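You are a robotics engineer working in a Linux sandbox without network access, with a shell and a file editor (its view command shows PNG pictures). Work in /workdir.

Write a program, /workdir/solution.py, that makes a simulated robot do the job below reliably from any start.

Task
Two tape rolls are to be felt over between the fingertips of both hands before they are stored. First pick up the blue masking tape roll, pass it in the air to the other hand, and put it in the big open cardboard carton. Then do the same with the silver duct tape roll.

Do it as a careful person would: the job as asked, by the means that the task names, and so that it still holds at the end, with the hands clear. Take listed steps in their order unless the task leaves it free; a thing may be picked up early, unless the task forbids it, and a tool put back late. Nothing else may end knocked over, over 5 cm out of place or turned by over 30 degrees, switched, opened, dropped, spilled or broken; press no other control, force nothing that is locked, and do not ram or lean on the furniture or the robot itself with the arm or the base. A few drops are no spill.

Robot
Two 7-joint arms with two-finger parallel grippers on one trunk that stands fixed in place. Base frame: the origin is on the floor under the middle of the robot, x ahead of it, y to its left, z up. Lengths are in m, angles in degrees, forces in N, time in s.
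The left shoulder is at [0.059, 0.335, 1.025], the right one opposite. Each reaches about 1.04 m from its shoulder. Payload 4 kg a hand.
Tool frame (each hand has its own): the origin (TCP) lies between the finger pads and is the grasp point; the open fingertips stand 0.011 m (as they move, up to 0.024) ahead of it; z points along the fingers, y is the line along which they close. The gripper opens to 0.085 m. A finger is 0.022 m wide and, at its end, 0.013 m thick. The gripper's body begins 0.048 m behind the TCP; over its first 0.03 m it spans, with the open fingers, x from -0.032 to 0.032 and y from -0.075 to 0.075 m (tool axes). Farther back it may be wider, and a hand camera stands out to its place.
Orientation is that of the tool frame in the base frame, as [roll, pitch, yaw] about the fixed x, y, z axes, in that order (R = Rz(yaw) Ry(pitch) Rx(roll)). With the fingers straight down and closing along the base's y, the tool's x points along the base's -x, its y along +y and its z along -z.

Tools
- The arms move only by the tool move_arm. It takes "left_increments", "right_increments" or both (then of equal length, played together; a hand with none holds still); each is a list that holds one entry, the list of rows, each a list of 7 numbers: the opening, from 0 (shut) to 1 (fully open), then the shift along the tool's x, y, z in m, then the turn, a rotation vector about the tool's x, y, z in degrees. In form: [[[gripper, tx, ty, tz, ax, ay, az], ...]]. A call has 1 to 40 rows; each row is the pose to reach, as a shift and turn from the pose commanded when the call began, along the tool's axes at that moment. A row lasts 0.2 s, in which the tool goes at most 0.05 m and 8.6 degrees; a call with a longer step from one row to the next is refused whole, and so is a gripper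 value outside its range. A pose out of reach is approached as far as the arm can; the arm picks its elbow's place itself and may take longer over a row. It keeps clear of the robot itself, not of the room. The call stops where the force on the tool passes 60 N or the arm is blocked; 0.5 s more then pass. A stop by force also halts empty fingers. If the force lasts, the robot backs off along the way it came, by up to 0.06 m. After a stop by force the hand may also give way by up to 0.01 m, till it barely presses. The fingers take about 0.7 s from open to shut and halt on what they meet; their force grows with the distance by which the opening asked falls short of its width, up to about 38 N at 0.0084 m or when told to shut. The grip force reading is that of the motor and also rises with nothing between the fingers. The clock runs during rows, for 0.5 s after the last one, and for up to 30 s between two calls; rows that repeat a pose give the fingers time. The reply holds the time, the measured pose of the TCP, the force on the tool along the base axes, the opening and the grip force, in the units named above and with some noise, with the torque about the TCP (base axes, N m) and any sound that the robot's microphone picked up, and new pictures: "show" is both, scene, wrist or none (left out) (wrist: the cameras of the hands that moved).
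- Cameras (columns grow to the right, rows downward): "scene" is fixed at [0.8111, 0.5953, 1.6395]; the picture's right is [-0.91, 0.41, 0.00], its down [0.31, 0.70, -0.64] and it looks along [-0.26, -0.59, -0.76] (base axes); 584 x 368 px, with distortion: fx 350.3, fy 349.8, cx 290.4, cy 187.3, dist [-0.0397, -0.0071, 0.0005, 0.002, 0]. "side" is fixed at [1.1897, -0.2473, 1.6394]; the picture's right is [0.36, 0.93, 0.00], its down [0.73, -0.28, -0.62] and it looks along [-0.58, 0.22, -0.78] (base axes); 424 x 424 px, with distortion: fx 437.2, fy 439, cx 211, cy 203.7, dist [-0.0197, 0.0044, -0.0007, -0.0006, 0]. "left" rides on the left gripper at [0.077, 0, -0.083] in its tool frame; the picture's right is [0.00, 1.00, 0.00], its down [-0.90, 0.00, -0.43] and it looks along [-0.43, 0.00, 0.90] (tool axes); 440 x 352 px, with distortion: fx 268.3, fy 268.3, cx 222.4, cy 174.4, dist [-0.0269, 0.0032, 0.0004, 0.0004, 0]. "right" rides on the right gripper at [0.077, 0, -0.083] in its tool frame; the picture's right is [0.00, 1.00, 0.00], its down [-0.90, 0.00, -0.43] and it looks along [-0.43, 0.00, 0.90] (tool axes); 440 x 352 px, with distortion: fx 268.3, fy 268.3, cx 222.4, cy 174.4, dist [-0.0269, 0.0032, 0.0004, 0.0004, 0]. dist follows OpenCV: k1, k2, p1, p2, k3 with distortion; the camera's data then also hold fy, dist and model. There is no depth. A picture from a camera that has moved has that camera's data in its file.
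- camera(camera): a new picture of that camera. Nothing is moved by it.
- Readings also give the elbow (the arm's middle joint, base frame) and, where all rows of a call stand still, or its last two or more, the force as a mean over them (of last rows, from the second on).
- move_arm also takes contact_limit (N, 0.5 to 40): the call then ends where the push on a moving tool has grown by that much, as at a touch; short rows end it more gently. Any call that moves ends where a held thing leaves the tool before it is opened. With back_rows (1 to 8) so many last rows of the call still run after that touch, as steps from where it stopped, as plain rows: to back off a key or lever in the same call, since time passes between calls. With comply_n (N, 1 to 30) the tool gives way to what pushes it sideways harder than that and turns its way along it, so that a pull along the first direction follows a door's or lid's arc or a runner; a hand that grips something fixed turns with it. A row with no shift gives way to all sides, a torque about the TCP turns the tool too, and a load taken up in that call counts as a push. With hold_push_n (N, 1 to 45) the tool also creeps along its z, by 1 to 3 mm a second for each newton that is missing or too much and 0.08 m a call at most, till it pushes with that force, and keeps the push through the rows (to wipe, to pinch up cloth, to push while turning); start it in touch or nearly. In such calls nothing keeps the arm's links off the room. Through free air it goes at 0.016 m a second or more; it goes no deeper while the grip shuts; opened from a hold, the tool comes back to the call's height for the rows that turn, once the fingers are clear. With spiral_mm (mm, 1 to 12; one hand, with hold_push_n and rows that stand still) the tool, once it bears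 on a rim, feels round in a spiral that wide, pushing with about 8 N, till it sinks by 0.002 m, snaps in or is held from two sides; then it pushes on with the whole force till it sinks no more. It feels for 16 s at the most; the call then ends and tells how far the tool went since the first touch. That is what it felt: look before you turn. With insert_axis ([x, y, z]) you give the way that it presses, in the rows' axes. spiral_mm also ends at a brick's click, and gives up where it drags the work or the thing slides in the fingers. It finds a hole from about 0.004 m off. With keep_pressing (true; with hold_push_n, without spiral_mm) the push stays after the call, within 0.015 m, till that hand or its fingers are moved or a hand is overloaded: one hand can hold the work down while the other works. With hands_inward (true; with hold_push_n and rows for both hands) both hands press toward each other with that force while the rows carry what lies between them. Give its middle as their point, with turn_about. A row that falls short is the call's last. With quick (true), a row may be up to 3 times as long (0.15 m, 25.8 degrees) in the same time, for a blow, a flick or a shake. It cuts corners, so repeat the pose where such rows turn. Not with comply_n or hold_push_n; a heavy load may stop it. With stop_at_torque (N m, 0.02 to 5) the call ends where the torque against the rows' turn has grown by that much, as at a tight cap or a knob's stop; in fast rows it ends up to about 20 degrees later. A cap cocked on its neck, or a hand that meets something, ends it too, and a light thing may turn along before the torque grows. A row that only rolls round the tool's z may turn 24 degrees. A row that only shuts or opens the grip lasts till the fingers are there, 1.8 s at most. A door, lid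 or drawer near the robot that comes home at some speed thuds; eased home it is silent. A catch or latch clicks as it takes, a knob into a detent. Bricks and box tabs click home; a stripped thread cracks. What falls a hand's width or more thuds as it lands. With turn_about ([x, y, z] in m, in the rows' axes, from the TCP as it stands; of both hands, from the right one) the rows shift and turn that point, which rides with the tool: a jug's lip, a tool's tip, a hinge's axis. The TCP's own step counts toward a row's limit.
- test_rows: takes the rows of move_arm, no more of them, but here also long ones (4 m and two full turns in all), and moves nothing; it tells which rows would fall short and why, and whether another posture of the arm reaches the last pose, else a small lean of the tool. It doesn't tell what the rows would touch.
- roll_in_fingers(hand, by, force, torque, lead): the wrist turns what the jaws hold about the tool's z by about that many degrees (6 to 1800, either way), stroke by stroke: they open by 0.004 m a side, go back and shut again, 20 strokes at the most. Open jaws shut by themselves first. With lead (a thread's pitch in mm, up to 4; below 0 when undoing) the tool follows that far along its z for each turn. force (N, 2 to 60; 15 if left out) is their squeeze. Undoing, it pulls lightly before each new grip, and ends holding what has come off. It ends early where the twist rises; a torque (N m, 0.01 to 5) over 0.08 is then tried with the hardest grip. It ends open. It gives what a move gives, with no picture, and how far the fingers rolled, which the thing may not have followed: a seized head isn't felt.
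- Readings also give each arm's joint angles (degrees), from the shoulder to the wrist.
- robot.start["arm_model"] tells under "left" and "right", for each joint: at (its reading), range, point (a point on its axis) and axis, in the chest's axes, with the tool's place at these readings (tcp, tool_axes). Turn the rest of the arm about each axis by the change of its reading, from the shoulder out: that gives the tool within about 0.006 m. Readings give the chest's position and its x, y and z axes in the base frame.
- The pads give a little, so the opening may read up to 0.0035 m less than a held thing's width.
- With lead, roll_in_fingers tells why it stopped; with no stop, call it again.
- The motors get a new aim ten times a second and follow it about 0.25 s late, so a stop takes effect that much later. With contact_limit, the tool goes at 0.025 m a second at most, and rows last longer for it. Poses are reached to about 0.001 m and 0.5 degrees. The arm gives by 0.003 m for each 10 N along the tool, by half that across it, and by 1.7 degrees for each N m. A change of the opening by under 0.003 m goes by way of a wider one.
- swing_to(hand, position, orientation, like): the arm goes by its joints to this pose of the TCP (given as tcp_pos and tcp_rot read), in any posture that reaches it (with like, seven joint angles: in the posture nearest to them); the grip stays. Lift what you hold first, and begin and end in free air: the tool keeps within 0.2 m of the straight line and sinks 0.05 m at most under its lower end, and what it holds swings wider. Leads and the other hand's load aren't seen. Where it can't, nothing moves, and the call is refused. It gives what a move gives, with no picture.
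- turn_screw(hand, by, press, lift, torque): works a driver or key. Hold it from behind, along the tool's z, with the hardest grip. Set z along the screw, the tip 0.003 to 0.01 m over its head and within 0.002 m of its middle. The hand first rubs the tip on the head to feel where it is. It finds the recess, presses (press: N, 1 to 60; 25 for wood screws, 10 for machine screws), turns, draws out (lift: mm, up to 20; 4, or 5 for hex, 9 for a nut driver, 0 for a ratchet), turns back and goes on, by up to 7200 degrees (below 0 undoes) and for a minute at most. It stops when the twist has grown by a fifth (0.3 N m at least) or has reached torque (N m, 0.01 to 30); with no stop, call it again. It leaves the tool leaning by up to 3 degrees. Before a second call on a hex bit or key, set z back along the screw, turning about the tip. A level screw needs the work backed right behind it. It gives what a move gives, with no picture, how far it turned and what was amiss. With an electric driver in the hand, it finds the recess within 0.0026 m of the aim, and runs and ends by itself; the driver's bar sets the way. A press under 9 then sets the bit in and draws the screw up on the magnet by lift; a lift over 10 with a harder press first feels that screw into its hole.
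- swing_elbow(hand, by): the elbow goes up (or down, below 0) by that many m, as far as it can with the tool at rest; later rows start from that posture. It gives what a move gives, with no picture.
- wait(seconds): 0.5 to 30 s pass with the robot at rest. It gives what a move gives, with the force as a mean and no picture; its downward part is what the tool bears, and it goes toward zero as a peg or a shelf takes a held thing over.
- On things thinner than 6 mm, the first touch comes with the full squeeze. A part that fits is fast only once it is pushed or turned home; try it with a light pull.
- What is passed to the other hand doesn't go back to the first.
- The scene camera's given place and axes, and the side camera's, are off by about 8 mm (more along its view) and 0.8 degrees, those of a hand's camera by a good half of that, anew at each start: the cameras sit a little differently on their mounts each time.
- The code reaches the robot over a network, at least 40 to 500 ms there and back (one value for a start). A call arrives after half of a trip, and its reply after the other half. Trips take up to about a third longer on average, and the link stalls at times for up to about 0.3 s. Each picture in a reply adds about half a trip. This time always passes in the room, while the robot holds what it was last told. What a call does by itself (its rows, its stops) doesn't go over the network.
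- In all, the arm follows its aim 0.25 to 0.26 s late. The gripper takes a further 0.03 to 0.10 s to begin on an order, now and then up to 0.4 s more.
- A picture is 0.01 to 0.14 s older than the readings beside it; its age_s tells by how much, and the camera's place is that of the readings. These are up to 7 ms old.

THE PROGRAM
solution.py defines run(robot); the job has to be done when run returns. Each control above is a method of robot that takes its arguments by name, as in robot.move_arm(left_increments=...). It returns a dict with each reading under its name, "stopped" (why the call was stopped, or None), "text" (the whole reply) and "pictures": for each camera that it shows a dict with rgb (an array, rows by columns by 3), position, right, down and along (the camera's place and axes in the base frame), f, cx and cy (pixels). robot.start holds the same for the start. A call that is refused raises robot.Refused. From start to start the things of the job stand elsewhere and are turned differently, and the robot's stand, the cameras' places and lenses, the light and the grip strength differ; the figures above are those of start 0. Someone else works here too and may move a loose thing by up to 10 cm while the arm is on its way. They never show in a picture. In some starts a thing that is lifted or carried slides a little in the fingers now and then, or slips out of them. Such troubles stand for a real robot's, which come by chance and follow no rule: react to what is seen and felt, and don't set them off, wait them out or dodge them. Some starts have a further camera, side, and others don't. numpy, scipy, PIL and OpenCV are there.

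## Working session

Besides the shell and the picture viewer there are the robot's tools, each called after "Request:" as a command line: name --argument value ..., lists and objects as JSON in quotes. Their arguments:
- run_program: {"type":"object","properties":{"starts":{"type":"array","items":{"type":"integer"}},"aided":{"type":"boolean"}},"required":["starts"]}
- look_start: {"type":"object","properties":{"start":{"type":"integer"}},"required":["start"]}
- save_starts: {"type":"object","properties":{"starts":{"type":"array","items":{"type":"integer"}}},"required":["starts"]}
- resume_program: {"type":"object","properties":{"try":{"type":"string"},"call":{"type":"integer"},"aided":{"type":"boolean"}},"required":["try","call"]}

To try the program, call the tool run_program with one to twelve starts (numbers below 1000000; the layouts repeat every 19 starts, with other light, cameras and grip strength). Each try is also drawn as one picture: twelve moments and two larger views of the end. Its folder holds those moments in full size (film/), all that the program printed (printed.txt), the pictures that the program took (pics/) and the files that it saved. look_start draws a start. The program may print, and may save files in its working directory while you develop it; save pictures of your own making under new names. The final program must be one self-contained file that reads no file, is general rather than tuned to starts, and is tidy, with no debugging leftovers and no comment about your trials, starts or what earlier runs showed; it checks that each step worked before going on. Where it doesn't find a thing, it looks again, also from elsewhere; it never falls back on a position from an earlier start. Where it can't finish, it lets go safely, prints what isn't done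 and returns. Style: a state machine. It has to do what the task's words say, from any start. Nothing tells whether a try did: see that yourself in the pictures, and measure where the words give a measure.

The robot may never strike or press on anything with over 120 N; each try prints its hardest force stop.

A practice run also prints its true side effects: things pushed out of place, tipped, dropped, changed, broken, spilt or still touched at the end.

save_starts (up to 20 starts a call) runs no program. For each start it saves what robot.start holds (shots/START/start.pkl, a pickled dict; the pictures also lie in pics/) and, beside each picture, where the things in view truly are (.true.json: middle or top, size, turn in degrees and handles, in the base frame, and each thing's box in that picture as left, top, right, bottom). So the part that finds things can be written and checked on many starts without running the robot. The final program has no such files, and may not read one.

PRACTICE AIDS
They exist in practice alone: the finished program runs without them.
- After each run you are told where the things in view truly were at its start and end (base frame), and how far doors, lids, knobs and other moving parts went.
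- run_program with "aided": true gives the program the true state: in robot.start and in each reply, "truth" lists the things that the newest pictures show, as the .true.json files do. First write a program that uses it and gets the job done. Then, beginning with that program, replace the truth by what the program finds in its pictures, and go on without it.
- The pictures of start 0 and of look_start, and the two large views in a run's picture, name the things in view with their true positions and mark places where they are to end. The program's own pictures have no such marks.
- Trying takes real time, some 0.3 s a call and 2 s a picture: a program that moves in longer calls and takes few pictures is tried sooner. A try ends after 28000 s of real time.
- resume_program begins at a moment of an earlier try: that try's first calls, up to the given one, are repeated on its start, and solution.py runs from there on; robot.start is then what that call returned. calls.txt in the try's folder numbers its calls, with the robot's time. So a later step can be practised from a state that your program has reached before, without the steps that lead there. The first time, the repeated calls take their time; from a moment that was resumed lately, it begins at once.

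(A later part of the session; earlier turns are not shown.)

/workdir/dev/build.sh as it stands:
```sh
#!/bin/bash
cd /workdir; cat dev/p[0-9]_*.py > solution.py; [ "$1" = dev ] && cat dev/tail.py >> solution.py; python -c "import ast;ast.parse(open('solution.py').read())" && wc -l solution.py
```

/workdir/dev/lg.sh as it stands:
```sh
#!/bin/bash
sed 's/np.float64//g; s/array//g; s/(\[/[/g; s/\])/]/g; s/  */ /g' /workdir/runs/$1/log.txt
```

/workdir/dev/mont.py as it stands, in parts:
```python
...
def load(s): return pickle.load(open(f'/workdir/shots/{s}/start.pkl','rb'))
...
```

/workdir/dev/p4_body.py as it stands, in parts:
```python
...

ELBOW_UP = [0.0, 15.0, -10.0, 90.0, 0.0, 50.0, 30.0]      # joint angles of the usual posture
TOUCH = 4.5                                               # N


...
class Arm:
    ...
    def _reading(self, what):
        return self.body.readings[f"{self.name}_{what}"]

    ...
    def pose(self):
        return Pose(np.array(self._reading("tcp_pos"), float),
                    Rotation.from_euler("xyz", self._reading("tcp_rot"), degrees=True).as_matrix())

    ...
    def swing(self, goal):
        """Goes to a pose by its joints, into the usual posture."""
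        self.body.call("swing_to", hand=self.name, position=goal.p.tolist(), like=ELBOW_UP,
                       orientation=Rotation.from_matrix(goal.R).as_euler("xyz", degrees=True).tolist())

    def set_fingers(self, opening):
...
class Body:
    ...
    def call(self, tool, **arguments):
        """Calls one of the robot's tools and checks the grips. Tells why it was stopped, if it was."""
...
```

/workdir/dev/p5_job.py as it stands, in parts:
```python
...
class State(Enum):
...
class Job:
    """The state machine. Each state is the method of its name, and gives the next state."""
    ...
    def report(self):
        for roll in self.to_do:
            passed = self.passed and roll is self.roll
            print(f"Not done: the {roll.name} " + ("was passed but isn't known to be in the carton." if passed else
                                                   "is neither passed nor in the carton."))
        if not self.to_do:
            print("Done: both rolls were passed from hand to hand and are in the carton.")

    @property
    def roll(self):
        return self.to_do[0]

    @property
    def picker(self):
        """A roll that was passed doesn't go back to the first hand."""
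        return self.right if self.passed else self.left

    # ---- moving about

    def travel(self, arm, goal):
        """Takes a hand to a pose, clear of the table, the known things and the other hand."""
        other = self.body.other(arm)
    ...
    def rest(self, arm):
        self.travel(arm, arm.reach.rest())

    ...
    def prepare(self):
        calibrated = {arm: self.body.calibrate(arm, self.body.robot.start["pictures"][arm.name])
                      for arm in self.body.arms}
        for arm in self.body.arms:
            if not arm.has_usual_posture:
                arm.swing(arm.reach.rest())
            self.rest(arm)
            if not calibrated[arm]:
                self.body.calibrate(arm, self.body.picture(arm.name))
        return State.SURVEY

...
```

```bash
cd /workdir; cat > dev/post.py <<'E'
import pickle,glob,numpy as np
for s in sorted(int(p.split('/')[1]) for p in glob.glob('shots/*/start.pkl')):
    d=pickle.load(open(f'shots/{s}/start.pkl','rb'))
    o=f'{s:4d}'
    for h in ('left','right'):
        o+=' | '+' '.join(f'{v:5.0f}' for v in d[h+'_joint angles'])+'  e '+' '.join(f'{v:5.2f}' for v in d[h+'_elbow'])+' t '+' '.join(f'{v:5.2f}' for v in d[h+'_tcp_pos'])
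    print(o)
print(d['arm_model']['left']['range'], d['arm_model']['right']['range'])
E
python dev/post.py; dev/lg.sh 012_start111 | head -30
```

```text
   0 |   -10    15   -42    84    10    85   148  e  0.16  0.36  1.43 t  0.42  0.18  1.10 |    -1    15   -34    74     8    93   149  e  0.16 -0.34  1.44 t  0.43 -0.17  1.14
   1 |     2    18   -35    75    10    90   144  e  0.19  0.33  1.42 t  0.44  0.14  1.12 |   -18    18   -55    83    14    86   144  e  0.17 -0.37  1.43 t  0.42 -0.18  1.10
   2 |     6    19   -32    77    10    87   143  e  0.20  0.32  1.42 t  0.44  0.13  1.10 |   -38    30   -76    82    30    90   144  e  0.22 -0.47  1.39 t  0.47 -0.28  1.09
   3 |   -30    27   -64    80    24    88   147  e  0.22  0.43  1.40 t  0.48  0.26  1.08 |   -22    19   -59    89    16    82   142  e  0.18 -0.39  1.43 t  0.42 -0.19  1.07
   4 |    32     6    -2    77     0    97   146  e  0.10  0.31  1.44 t  0.35  0.13  1.17 |    32     5    -1    78     0    97   147  e  0.09 -0.31  1.45 t  0.35 -0.14  1.17
   5 |   123   -30    71    89    29   100   131  e  0.18  0.50  1.39 t  0.38  0.26  1.14 |    16    21   -22    76     8    85   142  e  0.21 -0.29  1.42 t  0.45 -0.10  1.08
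   6 |    -4    17   -40    76    10    91   145  e  0.18  0.34  1.43 t  0.43  0.16  1.13 |   -20    21   -44    80    15    84   156  e  0.20 -0.39  1.42 t  0.48 -0.25  1.08
   7 |     6    17   -29    73     8    92   146  e  0.18  0.32  1.43 t  0.44  0.15  1.13 |   -28    19   -68    82    18    90   141  e  0.17 -0.40  1.43 t  0.41 -0.20  1.12
   8 |    -1    12   -29    78     6    91   152  e  0.15  0.34  1.44 t  0.42  0.19  1.13 |    -9    17   -44    83    12    85   145  e  0.18 -0.35  1.43 t  0.43 -0.17  1.09
   9 |     4     3    -9    80     0    98   167  e  0.08  0.34  1.44 t  0.38  0.26  1.18 |    36     9    -1    74     0    98   143  e  0.11 -0.30  1.44 t  0.36 -0.11  1.17
  10 |   -12    13   -41    84     8    87   151  e  0.15  0.35  1.44 t  0.42  0.20  1.11 |   -37    30   -74    82    28    89   145  e  0.22 -0.46  1.39 t  0.47 -0.27  1.08
  11 |    -9    13   -38    89     8    81   151  e  0.15  0.35  1.43 t  0.42  0.19  1.08 |     5    18   -32    73     9    92   145  e  0.19 -0.33  1.43 t  0.44 -0.14  1.13
  12 |   -40    15   -72    86    14    89   149  e  0.13  0.40  1.43 t  0.40  0.23  1.12 |    20    23   -21    71     8    88   141  e  0.21 -0.28  1.42 t  0.45 -0.08  1.09
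  13 |   -21    21   -62    85    19    85   138  e  0.19  0.39  1.42 t  0.42  0.18  1.08 |    37    10    -1    75     0    96   142  e  0.12 -0.29  1.44 t  0.36 -0.09  1.16
  14 |     6    10   -18    76     3    94   156  e  0.13  0.33  1.44 t  0.42  0.20  1.15 |    30     9    -8    77     1    95   142  e  0.12 -0.30  1.44 t  0.36 -0.11  1.16
  15 |   120   -25    76    91    25    95   137  e  0.16  0.47  1.41 t  0.38  0.26  1.13 |    38    12    -2    74     0    94   140  e  0.13 -0.28  1.43 t  0.37 -0.08  1.15
  16 |   -19    12   -27    82     5    88   172  e  0.13  0.36  1.44 t  0.44  0.31  1.12 |    42    15     0    75    -0    90   138  e  0.14 -0.26  1.43 t  0.37 -0.05  1.12
  17 |   -37    26   -70    77    24    93   150  e  0.19  0.44  1.41 t  0.46  0.28  1.12 |     4    16   -32    71     9    95   147  e  0.17 -0.33  1.43 t  0.43 -0.15  1.15
  18 |    -7    17   -23    82     7    82   164  e  0.18  0.35  1.43 t  0.48  0.26  1.08 |     1    21   -39    81    13    83   140  e  0.20 -0.34  1.42 t  0.44 -0.13  1.08
 111 |    55    15    71    91   -15    84  -163  e  0.13  0.24  1.43 t  0.44  0.32  1.08 |    38    10     0    75     0    95   142  e  0.13 -0.29  1.44 t  0.36 -0.09  1.16
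[[-175.0, 175.0], [-126.0, 126.0], [-175.0, 175.0], [2.0, 145.0], [-175.0, 175.0], [-117.0, 117.0], [-175.0, 175.0]] [[-175.0, 175.0], [-126.0, 126.0], [-175.0, 175.0], [2.0, 145.0], [-175.0, 175.0], [-117.0, 117.0], [-175.0, 175.0]]
t=0.0 == prepare L=[0.436 0.324 1.084] w=0.0850 R=[ 0.365 -0.091 1.156] w=0.0853 loads [None, None] rings {} carton None
 t=5.8 move left [0.4379, 0.4052, 1.0868] w=0.085 F=[-0.7, -0.2, -0.2] j=[32, 49, 110, 85, -48, 117, -176] 
 t=7.1 move left [0.4363, 0.4081, 1.0851] w=0.085 F=[-0.3, 0.4, 0.0] j=[31, 49, 111, 86, -48, 117, -175] 
t=7.1 == recover L=[0.436 0.408 1.085] w=0.0850 R=[ 0.365 -0.091 1.156] w=0.0853 loads [None, None] rings {} carton None
 t=8.8 wait right [0.3649, -0.0912, 1.156] w=0.0853 F=[0.4, -0.1, -0.3] j=[38, 10, 0, 75, 0, 95, 142] 
t=8.8 == prepare L=[0.436 0.408 1.085] w=0.0850 R=[ 0.365 -0.091 1.156] w=0.0853 loads [None, None] rings {} carton None
 t=11.5 move left [0.435, 0.412, 1.0835] w=0.085 F=[-0.1, -0.3, 0.3] j=[31, 49, 111, 86, -48, 117, -176] 
t=11.5 == recover L=[0.435 0.412 1.084] w=0.0850 R=[ 0.365 -0.091 1.156] w=0.0853 loads [None, None] rings {} carton None
 t=13.2 wait right [0.3649, -0.0912, 1.156] w=0.0853 F=[-0.3, -0.2, -0.2] j=[38, 10, 0, 75, 0, 95, 142] 
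t=13.2 == prepare L=[0.435 0.412 1.084] w=0.0850 R=[ 0.365 -0.091 1.156] w=0.0853 loads [None, None] rings {} carton None
 t=16.0 move left [0.4335, 0.4135, 1.0827] w=0.085 F=[0.2, -0.1, 0.4] j=[31, 49, 111, 86, -48, 117, -176] 
t=16.0 == recover L=[0.434 0.414 1.083] w=0.0850 R=[ 0.365 -0.091 1.156] w=0.0853 loads [None, None] rings {} carton None
 t=17.7 wait right [0.3649, -0.0912, 1.156] w=0.0853 F=[-0.3, -0.4, 0.8] j=[38, 10, 0, 75, 0, 95, 142] 
t=17.7 == prepare L=[0.434 0.413 1.083] w=0.0850 R=[ 0.365 -0.091 1.156] w=0.0853 loads [None, None] rings {} carton None
 t=20.3 move left [0.4324, 0.4152, 1.0823] w=0.085 F=[0.1, -0.3, -0.1] j=[30, 50, 112, 87, -49, 118, -175] 
t=20.3 == recover L=[0.432 0.415 1.082] w=0.0850 R=[ 0.365 -0.091 1.156] w=0.0853 loads [None, None] rings {} carton None
 t=22.0 wait right [0.3649, -0.0912, 1.156] w=0.0853 F=[-0.3, -0.4, -0.9] j=[38, 10, 0, 75, 0, 95, 142] 
t=22.0 == prepare L=[0.432 0.415 1.082] w=0.0850 R=[ 0.365 -0.091 1.156] w=0.0853 loads [None, None] rings {} carton None
 t=24.8 move left [0.4301, 0.4199, 1.0799] w=0.085 F=[0.0, -0.9, -1.3] j=[30, 50, 113, 88, -49, 117, -176] 
t=24.8 == recover L=[0.43 0.42 1.08] w=0.0850 R=[ 0.365 -0.091 1.156] w=0.0853 loads [None, None] rings {} carton None
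 t=26.5 wait right [0.3649, -0.0912, 1.156] w=0.0853 F=[-0.6, 0.2, -0.4] j=[38, 10, 0, 75, 0, 95, 142] 
t=26.5 == prepare L=[0.43 0.42 1.08] w=0.0850 R=[ 0.365 -0.091 1.156] w=0.0853 loads [None, None] rings {} carton None
 t=29.6 move left [0.4275, 0.4227, 1.0771] w=0.085 F=[0.4, 0.0, 0.0] j=[30, 51, 114, 89, -49, 117, -176] 
t=29.6 == recover L=[0.428 0.423 1.077] w=0.0850 R=[ 0.365 -0.091 1.156] w=0.0853 loads [None, None] rings {} carton None
 t=31.3 wait right [0.3649, -0.0912, 1.156] w=0.0853 F=[0.1, 0.5, 0.2] j=[38, 10, 0, 75, 0, 95, 142] 
t=31.3 == prepare L=[0.428 0.423 1.077] w=0.0850 R=[ 0.365 -0.091 1.156] w=0.0853 loads [None, None] rings {} carton None
 t=34.0 move left [0.4259, 0.426, 1.0758] w=0.085 F=[0.6, 0.3, 0.3] j=[29, 51, 114, 90, -50, 117, -176] 
t=34.0 == recover L=[0.426 0.426 1.076] w=0.0850 R=[ 0.365 -0.091 1.156] w=0.0853 loads [None, None] rings {} carton None
 t=35.7 wait right [0.3649, -0.0912, 1.156] w=0.0853 F=[-0.5, 0.3, -0.1] j=[38, 10, 0, 75, 0, 95, 142] 
t=35.7 == prepare L=[0.426 0.426 1.076] w=0.0850 R=[ 0.365 -0.091 1.156] w=0.0853 loads [None, None] rings {} carton None
```

Request:
save_starts --starts '[200,201,202,203,204,205,206,207,208,209,210,211,212,213,214,215,216,217,218,219]'

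```text
shots/200: start.pkl, pics/000_scene.true.json, pics/000_right.true.json, pics/000_left.true.json, pics/000_side.true.json
shots/201: start.pkl, pics/000_scene.true.json, pics/000_right.true.json, pics/000_left.true.json, pics/000_side.true.json
shots/202: start.pkl, pics/000_scene.true.json, pics/000_right.true.json, pics/000_left.true.json, pics/000_side.true.json
shots/203: start.pkl, pics/000_scene.true.json, pics/000_right.true.json, pics/000_left.true.json, pics/000_side.true.json
shots/204: start.pkl, pics/000_scene.true.json, pics/000_right.true.json, pics/000_left.true.json, pics/000_side.true.json
shots/205: start.pkl, pics/000_scene.true.json, pics/000_right.true.json, pics/000_left.true.json, pics/000_side.true.json
shots/206: start.pkl, pics/000_scene.true.json, pics/000_right.true.json, pics/000_left.true.json, pics/000_side.true.json
shots/207: start.pkl, pics/000_scene.true.json, pics/000_right.true.json, pics/000_left.true.json, pics/000_side.true.json
shots/208: start.pkl, pics/000_scene.true.json, pics/000_right.true.json, pics/000_left.true.json, pics/000_side.true.json
shots/209: start.pkl, pics/000_scene.true.json, pics/000_right.true.json, pics/000_left.true.json, pics/000_side.true.json
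shots/210: start.pkl, pics/000_scene.true.json, pics/000_right.true.json, pics/000_left.true.json, pics/000_side.true.json
shots/211: start.pkl, pics/000_scene.true.json, pics/000_right.true.json, pics/000_left.true.json, pics/000_side.true.json
shots/212: start.pkl, pics/000_scene.true.json, pics/000_right.true.json, pics/000_left.true.json, pics/000_side.true.json
shots/213: start.pkl, pics/000_scene.true.json, pics/000_right.true.json, pics/000_left.true.json, pics/000_side.true.json
shots/214: start.pkl, pics/000_scene.true.json, pics/000_right.true.json, pics/000_left.true.json, pics/000_side.true.json
shots/215: start.pkl, pics/000_scene.true.json, pics/000_right.true.json, pics/000_left.true.json, pics/000_side.true.json
shots/216: start.pkl, pics/000_scene.true.json, pics/000_right.true.json, pics/000_left.true.json, pics/000_side.true.json
shots/217: start.pkl, pics/000_scene.true.json, pics/000_right.true.json, pics/000_left.true.json, pics/000_side.true.json
shots/218: start.pkl, pics/000_scene.true.json, pics/000_right.true.json, pics/000_left.true.json, pics/000_side.true.json
shots/219: start.pkl, pics/000_scene.true.json, pics/000_right.true.json, pics/000_left.true.json, pics/000_side.true.json
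```

```bash
cd /workdir; ls runs | tr '\n' ' '; echo; for r in runs/*; do if [ -f $r/log.txt ] && grep -q "swing" $r/log.txt; then echo $r; grep -A1 swing $r/log.txt | cut -c1-170 | head -3; fi; done; cat dev/tail.py
```

```text
002_start0 003_start0 004_start1 004_start2 004_start3 004_start4 004_start5 004_start6 004_start7 004_start8 005_start0 006_start0 007_start0 007_start5 008_start0 008_start10 008_start5 008_start9 009_start20 009_start21 009_start22 009_start23 009_start25 009_start26 009_start27 009_start30 009_start31 009_start32 009_start33 009_start34 010_start35 010_start36 010_start37 010_start38 010_start39 010_start40 011_start35 011_start37 011_start38 011_start39 011_start40 011_start43 012_start100 012_start101 012_start102 012_start103 012_start104 012_start105 012_start106 012_start107 012_start108 012_start109 012_start110 012_start111 


_t0 = {}
def _trace(cls, name):
    f = getattr(cls, name)
    def g(self, *a, **k):
        b = self.body
        with open('log.txt', 'a') as o:
            print(f"t={b.readings['time']:.1f} == {name} L={b.left.pose.p.round(3)} w={b.left.width:.4f} R={b.right.pose.p.round(3)} w={b.right.width:.4f}",
                  'loads', [None if not x.load else (x.load.middle.round(4), round(level_lean(x.load), 1)) for x in b.arms],
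                  'rings', {r.name[:4]: (g.middle.round(4), round(g.tilt)) for r, g in self.scene.rings.items()},
                  'carton', self.scene.carton and (self.scene.carton.pose.p.round(4), round(float(np.degrees(np.arctan2(self.scene.carton.pose.R[1, 0], self.scene.carton.pose.R[0, 0]))), 1)), file=o)
        return f(self, *a, **k)
    setattr(cls, name, g)
for _s in State:
    if _s is not State.DONE: _trace(Job, _s.name.lower())
_call = Body.call
def _logged(self, tool, **a):
    try: return _call(self, tool, **a)
    finally:
        r = self.readings; h = 'left' if 'left_increments' in a or a.get('hand') == 'left' else 'right'
        with open('log.txt', 'a') as o:
            print(f"   t={r['time']:.1f} {tool[:4]} {h} {r[h+'_tcp_pos']} w={r[h+'_gripper_width']} F={r[h+'_wrist_force']} j={[round(x) for x in r[h+'_joint angles']]} {'G' if 'contact_limit' in a else ''} {r['stopped'] or ''}", file=o)
Body.call = _logged
_reach = Arm.can_reach
def _tested(self, goals):
    ok = _reach(self, goals)
    if not ok:
        with open('log.txt', 'a') as o: print('   OUT OF REACH', self.name, [(g.p.round(3), round(self.reach.heading(g.R)), round(float(self.reach.margin(g)), 3)) for g in goals], file=o)
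    return ok
Arm.can_reach = _tested
import pickle as _pk
_looks = []
_picture = Body.picture
def _noted(self, camera):
    _looks.append(dict(cam=camera, t=self.readings['time'], calib=(self.calibrations[camera].cast, self.calibrations[camera].mount_error),
                       hands={a.name: (a.pose.p, a.pose.R, a.width, a.load and (a.load.roll.blue, a.load.middle, a.load.axis)) for a in self.arms}))
    _pk.dump(_looks, open('looks.pkl', 'wb'))
    with open('log.txt', 'a') as o: print(f"   look {len(_looks) - 1} {camera}", file=o)
    return _picture(self, camera)
Body.picture = _noted
```

```bash
cd /workdir; python dev/post.py | tail -21 | cut -c1-175; for r in runs/*; do f=$(find $r -name log.txt | head -1); if [ -n "$f" ] && grep -q " swin " $f; then echo $r; grep " swin " $f | cut -c1-170 | head -3; fi; done
```

```text
 200 |    29     4    -4    79     0    97   147  e  0.09  0.32  1.45 t  0.35  0.15  1.18 |    -8    18   -46    82    13    86   143  e  0.18 -0.36  1.42 t  0.43 -0.16  1.10
 201 |   -13    13   -44    74     9    96   150  e  0.15  0.36  1.44 t  0.42  0.20  1.16 |    32     4    -1    80     0    96   147  e  0.09 -0.32  1.44 t  0.35 -0.15  1.17
 202 |   -54    26  -101    84    26   100   137  e  0.15  0.49  1.41 t  0.37  0.27  1.16 |    22    23   -17    67     7    91   142  e  0.21 -0.27  1.41 t  0.45 -0.07  1.11
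 203 |    -9    15   -44    73    10    96   148  e  0.16  0.35  1.43 t  0.42  0.18  1.16 |   -18    17   -54    86    14    84   144  e  0.17 -0.37  1.42 t  0.42 -0.19  1.09
 204 |   -25    28   -60    79    24    87   146  e  0.23  0.42  1.40 t  0.49  0.24  1.07 |   -21    18   -58    87    16    83   143  e  0.17 -0.38  1.43 t  0.42 -0.19  1.08
 205 |   -13    12   -41    86     8    86   152  e  0.14  0.35  1.44 t  0.41  0.20  1.10 |    34     8    -2    77     0    96   144  e  0.11 -0.30  1.44 t  0.36 -0.12  1.16
 206 |    -1     4   -16    81     1    96   166  e  0.09  0.34  1.44 t  0.39  0.25  1.17 |     7    20   -32    77    11    85   142  e  0.21 -0.32  1.42 t  0.44 -0.12  1.09
 207 |    -2     5   -18    87     2    89   164  e  0.09  0.34  1.44 t  0.39  0.24  1.13 |    36     8     0    78     0    93   144  e  0.11 -0.30  1.44 t  0.36 -0.11  1.15
 208 |   -11    11   -39    76     7    96   154  e  0.13  0.35  1.44 t  0.41  0.21  1.16 |     9    20   -30    72    10    91   143  e  0.20 -0.31  1.42 t  0.44 -0.12  1.12
 209 |   -48    12   -75    86    12    91   153  e  0.11  0.40  1.44 t  0.39  0.25  1.13 |     4    17   -32    75     9    90   145  e  0.18 -0.33  1.43 t  0.44 -0.14  1.12
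 210 |    -2    11   -28    78     5    92   154  e  0.13  0.34  1.44 t  0.42  0.20  1.14 |    29     4    -3    80     0    97   148  e  0.09 -0.32  1.44 t  0.35 -0.15  1.17
 211 |   -25    19   -63    84    17    88   142  e  0.17  0.40  1.43 t  0.42  0.19  1.10 |    31     5    -2    78     0    98   147  e  0.09 -0.32  1.45 t  0.35 -0.14  1.18
 212 |    -0     9   -23    86     4    86   157  e  0.13  0.34  1.44 t  0.41  0.21  1.11 |   -24    18   -61    86    16    86   143  e  0.17 -0.39  1.43 t  0.42 -0.19  1.09
 213 |    -4    12   -31    88     6    81   153  e  0.14  0.34  1.43 t  0.42  0.19  1.08 |    19     2   -11    80     0    98   150  e  0.07 -0.33  1.44 t  0.34 -0.17  1.18
 214 |    19     2   -12    81     0    97   150  e  0.07  0.33  1.45 t  0.34  0.17  1.17 |    32     9    -6    79     1    91   142  e  0.12 -0.30  1.44 t  0.36 -0.10  1.14
 215 |     2    18   -36    72    11    93   144  e  0.19  0.33  1.43 t  0.44  0.14  1.14 |    24     1    -6    82     0    98   150  e  0.07 -0.33  1.45 t  0.33 -0.17  1.18
 216 |    -7    14   -38    80     8    90   150  e  0.15  0.35  1.44 t  0.42  0.18  1.12 |   -20    14   -54    80    12    91   148  e  0.15 -0.37  1.43 t  0.41 -0.20  1.13
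 217 |   -26    20   -48    82    15    85   158  e  0.18  0.40  1.42 t  0.47  0.28  1.09 |     2    17   -34    75     9    90   146  e  0.18 -0.33  1.43 t  0.43 -0.15  1.12
 218 |   131   -39    68    92    36   102   120  e  0.24  0.52  1.36 t  0.39  0.25  1.11 |     1    16   -34    79     9    87   146  e  0.17 -0.33  1.43 t  0.43 -0.15  1.11
 219 |     9    20   -30    74    10    89   143  e  0.20  0.31  1.42 t  0.44  0.12  1.11 |   133   -20    92    80    20    99   142  e  0.16 -0.42  1.42 t  0.40 -0.22  1.17
[[-175.0, 175.0], [-126.0, 126.0], [-175.0, 175.0], [2.0, 145.0], [-175.0, 175.0], [-117.0, 117.0], [-175.0, 175.0]] [[-175.0, 175.0], [-126.0, 126.0], [-175.0, 175.0], [2.0, 
runs/007_start5
   t=9.1 swin left [0.5143, 0.3266, 1.0945] w=0.0853 F=[0.5, 0.1, -0.5] j=[30, 2, 31, 101, -1, 52, 1]  
runs/008_start5
   t=9.0 swin left [0.5143, 0.3269, 1.0947] w=0.0853 F=[0.5, 0.0, -0.5] j=[14, 2, 15, 101, -1, 52, 0]  
runs/009_start31
   t=10.4 swin left [0.5154, 0.328, 1.0953] w=0.085 F=[-1.7, -0.2, 0.7] j=[29, 2, 31, 101, -2, 52, 2]  
runs/010_start36
   t=9.4 swin left [0.5141, 0.3274, 1.0947] w=0.0852 F=[0.0, -1.2, 1.1] j=[28, 2, 29, 102, -2, 52, 1]  
runs/012_start107
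   t=9.2 swin left [0.4446, 0.5474, 1.0945] w=0.0851 F=[-0.6, -0.1, -0.6] j=[-23, 3, 19, 100, -20, 59, 50]  
```

```bash
cd /workdir; cat > dev/jr.py <<'E'
import glob,re,sys,numpy as np
for pat in sys.argv[1:]:
  for r in sorted(glob.glob(f'runs/{pat}*')):
    f=glob.glob(r+'/**/log.txt',recursive=True)
    if not f: continue
    o=r[5:]
    for h in ('left','right'):
        J=np.array([eval(re.search(r'j=(\[.*?\])',l).group(1)) for l in open(f[0]) if re.search(rf'(move|swin) {h} ',l)])
        if len(J): o+=' | '+' '.join(f'{a:4d}..{b:<4d}' for a,b in zip(J.min(0),J.max(0)))
    print(o)
E
python dev/jr.py 012 011
```

```text
012_start100 | -106..11      4..80    -94..-15    48..120   -18..50    -12..90    -25..100  |  -12..77     -8..86     -4..115    41..101   -74..-1     12..101   -79..143 
012_start101 | -104..54      4..80    -95..43     53..109   -21..62     -2..93   -100..102  |  -36..30      4..65    -18..36     43..100   -32..2      13..98    -26..135 
012_start102 |  -68..33      4..67    -47..37     41..99    -24..7      18..92     -2..107  |  -18..41      3..73     -4..76     45..101   -85..-8     28..92    -26..115 
012_start103 | -106..11      4..76    -81..5      41..105   -20..35      4..88    -17..105  |  -53..51      3..75    -32..71     43..100   -36..11     17..86    -78..100 
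012_start104 |  -99..12      4..78    -68..14     37..105   -21..25      6..92    -12..111  |  -34..37      4..67    -20..49     34..100   -28..3      27..90    -29..102 
012_start105 | -106..14      4..78    -88..4      41..109   -19..46     -1..91    -21..102  |  -56..28      4..67    -37..33     42..100   -21..11     10..85    -30..100 
012_start106 | -106..15      4..79    -91..3      46..123   -20..49    -20..91    -24..108  |  -10..39      4..67    -12..56     48..109  -101..-2     16..102     2..153 
012_start107 | -104..10      3..81    -83..19     40..100   -20..37     18..90    -20..81   |   -6..59      4..82     -3..87     39..100   -69..-11    11..88    -44..120 
012_start108 | -104..21      4..75    -79..17     35..109   -21..32     -3..94    -10..111  |  -58..13      4..70    -40..18     43..99    -21..16     10..87    -10..108 
012_start109 | -104..18      4..75    -79..10     44..99    -20..34      8..88    -15..105  |  -38..28      4..68    -21..33     40..100   -25..5      46..92    -62..105 
012_start110 | -106..-3      7..78    -95..-20    65..121   -12..63    -12..92    -26..91   |  -34..48      4..67    -20..56     40..100   -39..3      24..102   -46..138 
012_start111 |   24..32     49..54    110..119    85..97    -52..-48   117..118  -176..-175
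011_start35 | -106..-18     6..84    -96..-38    40..110   -14..58      5..91    -26..95   |   -6..63      4..65      0..59     42..100   -38..-3      2..88    -56..130 
011_start37 | -105..12      4..82   -100..6      42..108   -20..72     -8..92    -27..108  |  -38..29      3..65    -22..24     41..99    -21..14      2..90    -61..103 
011_start38 |  -95..24      4..70    -64..31     52..122   -22..23     -8..93    -11..107  |  -68..44      4..77    -62..12     39..99    -20..50     15..86    -99..101 
011_start39 | -105..11      4..83    -91..8      45..99    -20..43     18..86    -22..101  | -107..11      4..76    -87..-10    45..103   -18..64     14..87    -68..100 
011_start40 | -104..24      4..80    -81..8      43..99    -20..36     19..85    -15..103  |  -64..79    -36..68    -43..79     36..100   -44..34     18..88    -58..99  
011_start43 | -102..18      4..74    -74..17     52..109   -21..29      1..87    -14..112  |  -39..69      3..70    -30..44     44..109   -23..42      3..88   -113..102 
```

```bash
cd /workdir; python - <<'E'
import re
p='dev/p4_body.py'; s=open(p).read()
s=s.replace('''    @property
    def has_usual_posture(self):
        joints = self._reading("joint angles")
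        return abs(joints[0]) < 90 and joints[1] > -10

''','')
s=s.replace('''        """Goes to a pose by its joints, into the usual posture."""
        self.body.call("swing_to", hand=self.name, position=goal.p.tolist(), like=ELBOW_UP,
                       orientation=Rotation.from_matrix(goal.R).as_euler("xyz", degrees=True).tolist())
''','''        """Goes to a pose by its joints, into the posture that the planning counts on. Tells whether it could."""
        try:
            return not self.body.call("swing_to", hand=self.name, position=goal.p.tolist(), like=ELBOW_UP,
                                      orientation=Rotation.from_matrix(goal.R).as_euler("xyz", degrees=True).tolist())
        except self.body.robot.Refused:
            return False
''')
s=s.replace('''ELBOW_UP = [0.0, 15.0, -10.0, 90.0, 0.0, 50.0, 30.0]      # joint angles of the usual posture
TOUCH = 4.5                                               # N
''','''ELBOW_UP = [0.0, 15.0, -10.0, 90.0, 0.0, 50.0, 30.0]    # joint angles, all far from their stops
TOUCH = 4.5                                             # the force that counts as a touch
''')
open(p,'w').write(s)
p='dev/p5_job.py'; s=open(p).read()
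s=s.replace('''            if not arm.has_usual_posture:
                arm.swing(arm.reach.rest())
            self.rest(arm)
''','''            if not arm.swing(arm.reach.rest()):
                self.rest(arm)
                arm.swing(arm.reach.rest())
''')
open(p,'w').write(s)
E
dev/build.sh dev; cat >> solution.py <<'E'

def _stub(self):
    for a in self.body.arms: print(a.name, a.pose.p.round(3), [round(x) for x in a._reading("joint angles")], 't', self.body.readings['time'])
    print(self.body.readings['text'][:300])
    return State.DONE
Job.survey = _stub
E
```

```text
1538 solution.py
```

Request:
run_program --starts '[111,218,219,202,206,215]' --aided true

```text
start 111: the program ran to its end; ended at 19 s after 2 calls; force stops 0; side effects: none; picture: runs/015_start111/film.png
truly, at the start (base frame, m): masking tape middle [0.678, 0.234, 0.722], turned -48.0 degrees; carton top [0.615, -0.239, 0.716], turned -91.0 degrees; duct tape middle [0.701, 0.418, 0.734], turned -111.0 degrees
truly, at the end (base frame, m): masking tape middle [0.678, 0.234, 0.722], turned -48.0 degrees; carton top [0.615, -0.239, 0.716], turned -91.0 degrees; duct tape middle [0.701, 0.418, 0.734], turned -111.0 degrees
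left [0.445 0.553 1.095] [-24, 4, 19, 99, -21, 60, 50] t 18.7
right [ 0.444 -0.555  1.095] [-26, 4, 17, 99, -21, 60, 51] t 18.7
time: 18.7
left_tcp_pos: [0.4448, 0.553, 1.0949]
left_tcp_rot: [179.9, -25.0, 0.1]
left_wrist_force: [0.8, -0.7, 0.1]
left_ft_torque: [-0.01, 0.02, 0.0]
left_gripper_width: 0.085
left_grasp_force: 0.2
left_joint angles: [-24.1, 3.9, 19.0, 99.0, -20.9, 60.1, 50.5]
left_elbow: [0.086, 0.349, 1.4457]
r
Not done: the blue masking tape roll is neither passed nor in the carton.
Not done: the silver duct tape roll is neither passed nor in the carton.

start 218: the program ran to its end; ended at 15 s after 2 calls; force stops 0; side effects: none; picture: runs/015_start218/film.png
truly, at the start (base frame, m): masking tape middle [0.713, 0.175, 0.722], turned -3.0 degrees; carton top [0.72, -0.23, 0.716], turned -90.0 degrees; duct tape middle [0.762, 0.368, 0.734], turned 20.0 degrees; open cardboard box middle [0.717, -0.232, 0.785], turned -90.0 degrees
truly, at the end (base frame, m): masking tape middle [0.713, 0.175, 0.722], turned -3.0 degrees; carton top [0.72, -0.23, 0.716], turned -90.0 degrees; duct tape middle [0.762, 0.368, 0.734], turned 20.0 degrees
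left [0.444 0.546 1.095] [-22, 3, 20, 100, -20, 59, 49] t 15.2
right [ 0.44  -0.555  1.095] [-32, 4, 11, 99, -20, 60, 50] t 15.2
time: 15.2
left_tcp_pos: [0.4445, 0.5462, 1.0949]
left_tcp_rot: [-179.8, -25.0, -0.1]
left_wrist_force: [-0.6, 0.9, 0.6]
left_ft_torque: [-0.03, -0.02, 0.0]
left_gripper_width: 0.0856
left_grasp_force: 0.0
left_joint angles: [-22.2, 3.2, 19.6, 99.8, -20.1, 59.4, 49.3]
left_elbow: [0.0808, 0.3472, 1.
Not done: the blue masking tape roll is neither passed nor in the carton.
Not done: the silver duct tape roll is neither passed nor in the carton.

start 219: the program ran to its end; ended at 15 s after 2 calls; force stops 0; side effects: none; picture: runs/015_start219/film.png
truly, at the start (base frame, m): masking tape middle [0.669, 0.023, 0.722], turned -31.0 degrees; carton top [0.67, -0.33, 0.716], turned -90.0 degrees; duct tape middle [0.735, 0.231, 0.734], turned 65.0 degrees
truly, at the end (base frame, m): masking tape middle [0.669, 0.023, 0.722], turned -31.0 degrees; carton top [0.67, -0.33, 0.716], turned -90.0 degrees; duct tape middle [0.735, 0.231, 0.734], turned 65.0 degrees; open cardboard box middle [0.667, -0.332, 0.785], turned -90.0 degrees
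left [0.441 0.555 1.095] [-31, 4, 12, 99, -21, 60, 51] t 15.2
right [ 0.444 -0.546  1.095] [-27, 3, 14, 100, -20, 60, 49] t 15.2
time: 15.2
left_tcp_pos: [0.4411, 0.5553, 1.0946]
left_tcp_rot: [-179.9, -25.2, -0.3]
left_wrist_force: [-0.4, 0.6, 0.2]
left_ft_torque: [-0.03, 0.01, 0.0]
left_gripper_width: 0.0852
left_grasp_force: 0.1
left_joint angles: [-30.9, 3.8, 12.4, 99.2, -20.6, 59.9, 51.1]
left_elbow: [0.0838, 0.3527, 1.4
Not done: the blue masking tape roll is neither passed nor in the carton.
Not done: the silver duct tape roll is neither passed nor in the carton.

start 202: the program ran to its end; ended at 13 s after 2 calls; force stops 0; side effects: none; picture: runs/015_start202/film.png
truly, at the start (base frame, m): masking tape middle [0.692, 0.2, 0.722], turned 105.0 degrees; carton top [0.67, -0.23, 0.716], turned -90.0 degrees; duct tape middle [0.719, 0.428, 0.734], turned 77.0 degrees; open cardboard box middle [0.667, -0.232, 0.785], turned -90.0 degrees
truly, at the end (base frame, m): masking tape middle [0.692, 0.2, 0.722], turned 105.0 degrees; carton top [0.67, -0.23, 0.716], turned -90.0 degrees; duct tape middle [0.719, 0.428, 0.734], turned 77.0 degrees
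left [0.436 0.553 1.095] [-30, 3, 14, 100, -20, 60, 51] t 13.3
right [ 0.442 -0.556  1.095] [-23, 4, 21, 99, -21, 60, 51] t 13.3
time: 13.3
left_tcp_pos: [0.4359, 0.5533, 1.095]
left_tcp_rot: [-179.9, -24.9, -0.2]
left_wrist_force: [-0.5, 0.6, -0.4]
left_ft_torque: [-0.02, -0.01, 0.02]
left_gripper_width: 0.0852
left_grasp_force: 0.0
left_joint angles: [-29.8, 3.2, 13.6, 99.6, -20.3, 60.2, 50.9]
left_elbow: [0.0784, 0.3469, 1
Not done: the blue masking tape roll is neither passed nor in the carton.
Not done: the silver duct tape roll is neither passed nor in the carton.

start 206: the program ran to its end; ended at 14 s after 2 calls; force stops 0; side effects: none; picture: runs/015_start206/film.png
truly, at the start (base frame, m): masking tape middle [0.678, 0.234, 0.722], turned -48.0 degrees; carton top [0.615, -0.239, 0.716], turned -91.0 degrees; duct tape middle [0.701, 0.418, 0.734], turned -111.0 degrees; open cardboard box middle [0.612, -0.241, 0.785], turned -91.0 degrees
truly, at the end (base frame, m): masking tape middle [0.678, 0.234, 0.722], turned -48.0 degrees; carton top [0.615, -0.239, 0.716], turned -91.0 degrees; duct tape middle [0.701, 0.418, 0.734], turned -111.0 degrees
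left [0.44  0.555 1.095] [-27, 4, 16, 99, -21, 60, 51] t 13.8
right [ 0.441 -0.555  1.095] [-32, 4, 10, 99, -20, 60, 50] t 13.8
time: 13.8
left_tcp_pos: [0.4402, 0.5552, 1.0947]
left_tcp_rot: [179.8, -24.9, -0.1]
left_wrist_force: [0.4, 0.8, 0.9]
left_ft_torque: [-0.03, 0.02, -0.02]
left_gripper_width: 0.0851
left_grasp_force: 0.1
left_joint angles: [-27.2, 3.8, 16.4, 99.0, -20.9, 60.5, 51.3]
left_elbow: [0.0829, 0.3468, 1.4
Not done: the blue masking tape roll is neither passed nor in the carton.
Not done: the silver duct tape roll is neither passed nor in the carton.

start 215: the program ran to its end; ended at 13 s after 2 calls; force stops 0; side effects: none; picture: runs/015_start215/film.png
truly, at the start (base frame, m): masking tape middle [0.684, -0.032, 0.722], turned 101.0 degrees; carton top [0.642, -0.35, 0.716], turned -175.0 degrees; duct tape middle [0.741, 0.255, 0.734], turned 128.0 degrees
truly, at the end (base frame, m): masking tape middle [0.684, -0.032, 0.722], turned 101.0 degrees; carton top [0.642, -0.35, 0.716], turned -175.0 degrees; duct tape middle [0.741, 0.255, 0.734], turned 128.0 degrees; open cardboard box middle [0.64, -0.348, 0.785], turned -175.0 degrees
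left [0.44  0.556 1.095] [-34, 4, 9, 99, -20, 60, 51] t 13.3
right [ 0.442 -0.555  1.095] [-23, 4, 20, 99, -21, 60, 51] t 13.3
time: 13.3
left_tcp_pos: [0.4404, 0.5557, 1.0946]
left_tcp_rot: [-179.9, -25.1, -0.2]
left_wrist_force: [0.0, -1.0, -0.7]
left_ft_torque: [0.0, -0.02, -0.01]
left_gripper_width: 0.085
left_grasp_force: 0.1
left_joint angles: [-34.3, 3.8, 8.7, 99.0, -20.2, 59.9, 50.7]
left_elbow: [0.0809, 0.3517, 1.4
Not done: the blue masking tape roll is neither passed nor in the carton.
Not done: the silver duct tape roll is neither passed nor in the carton.
```

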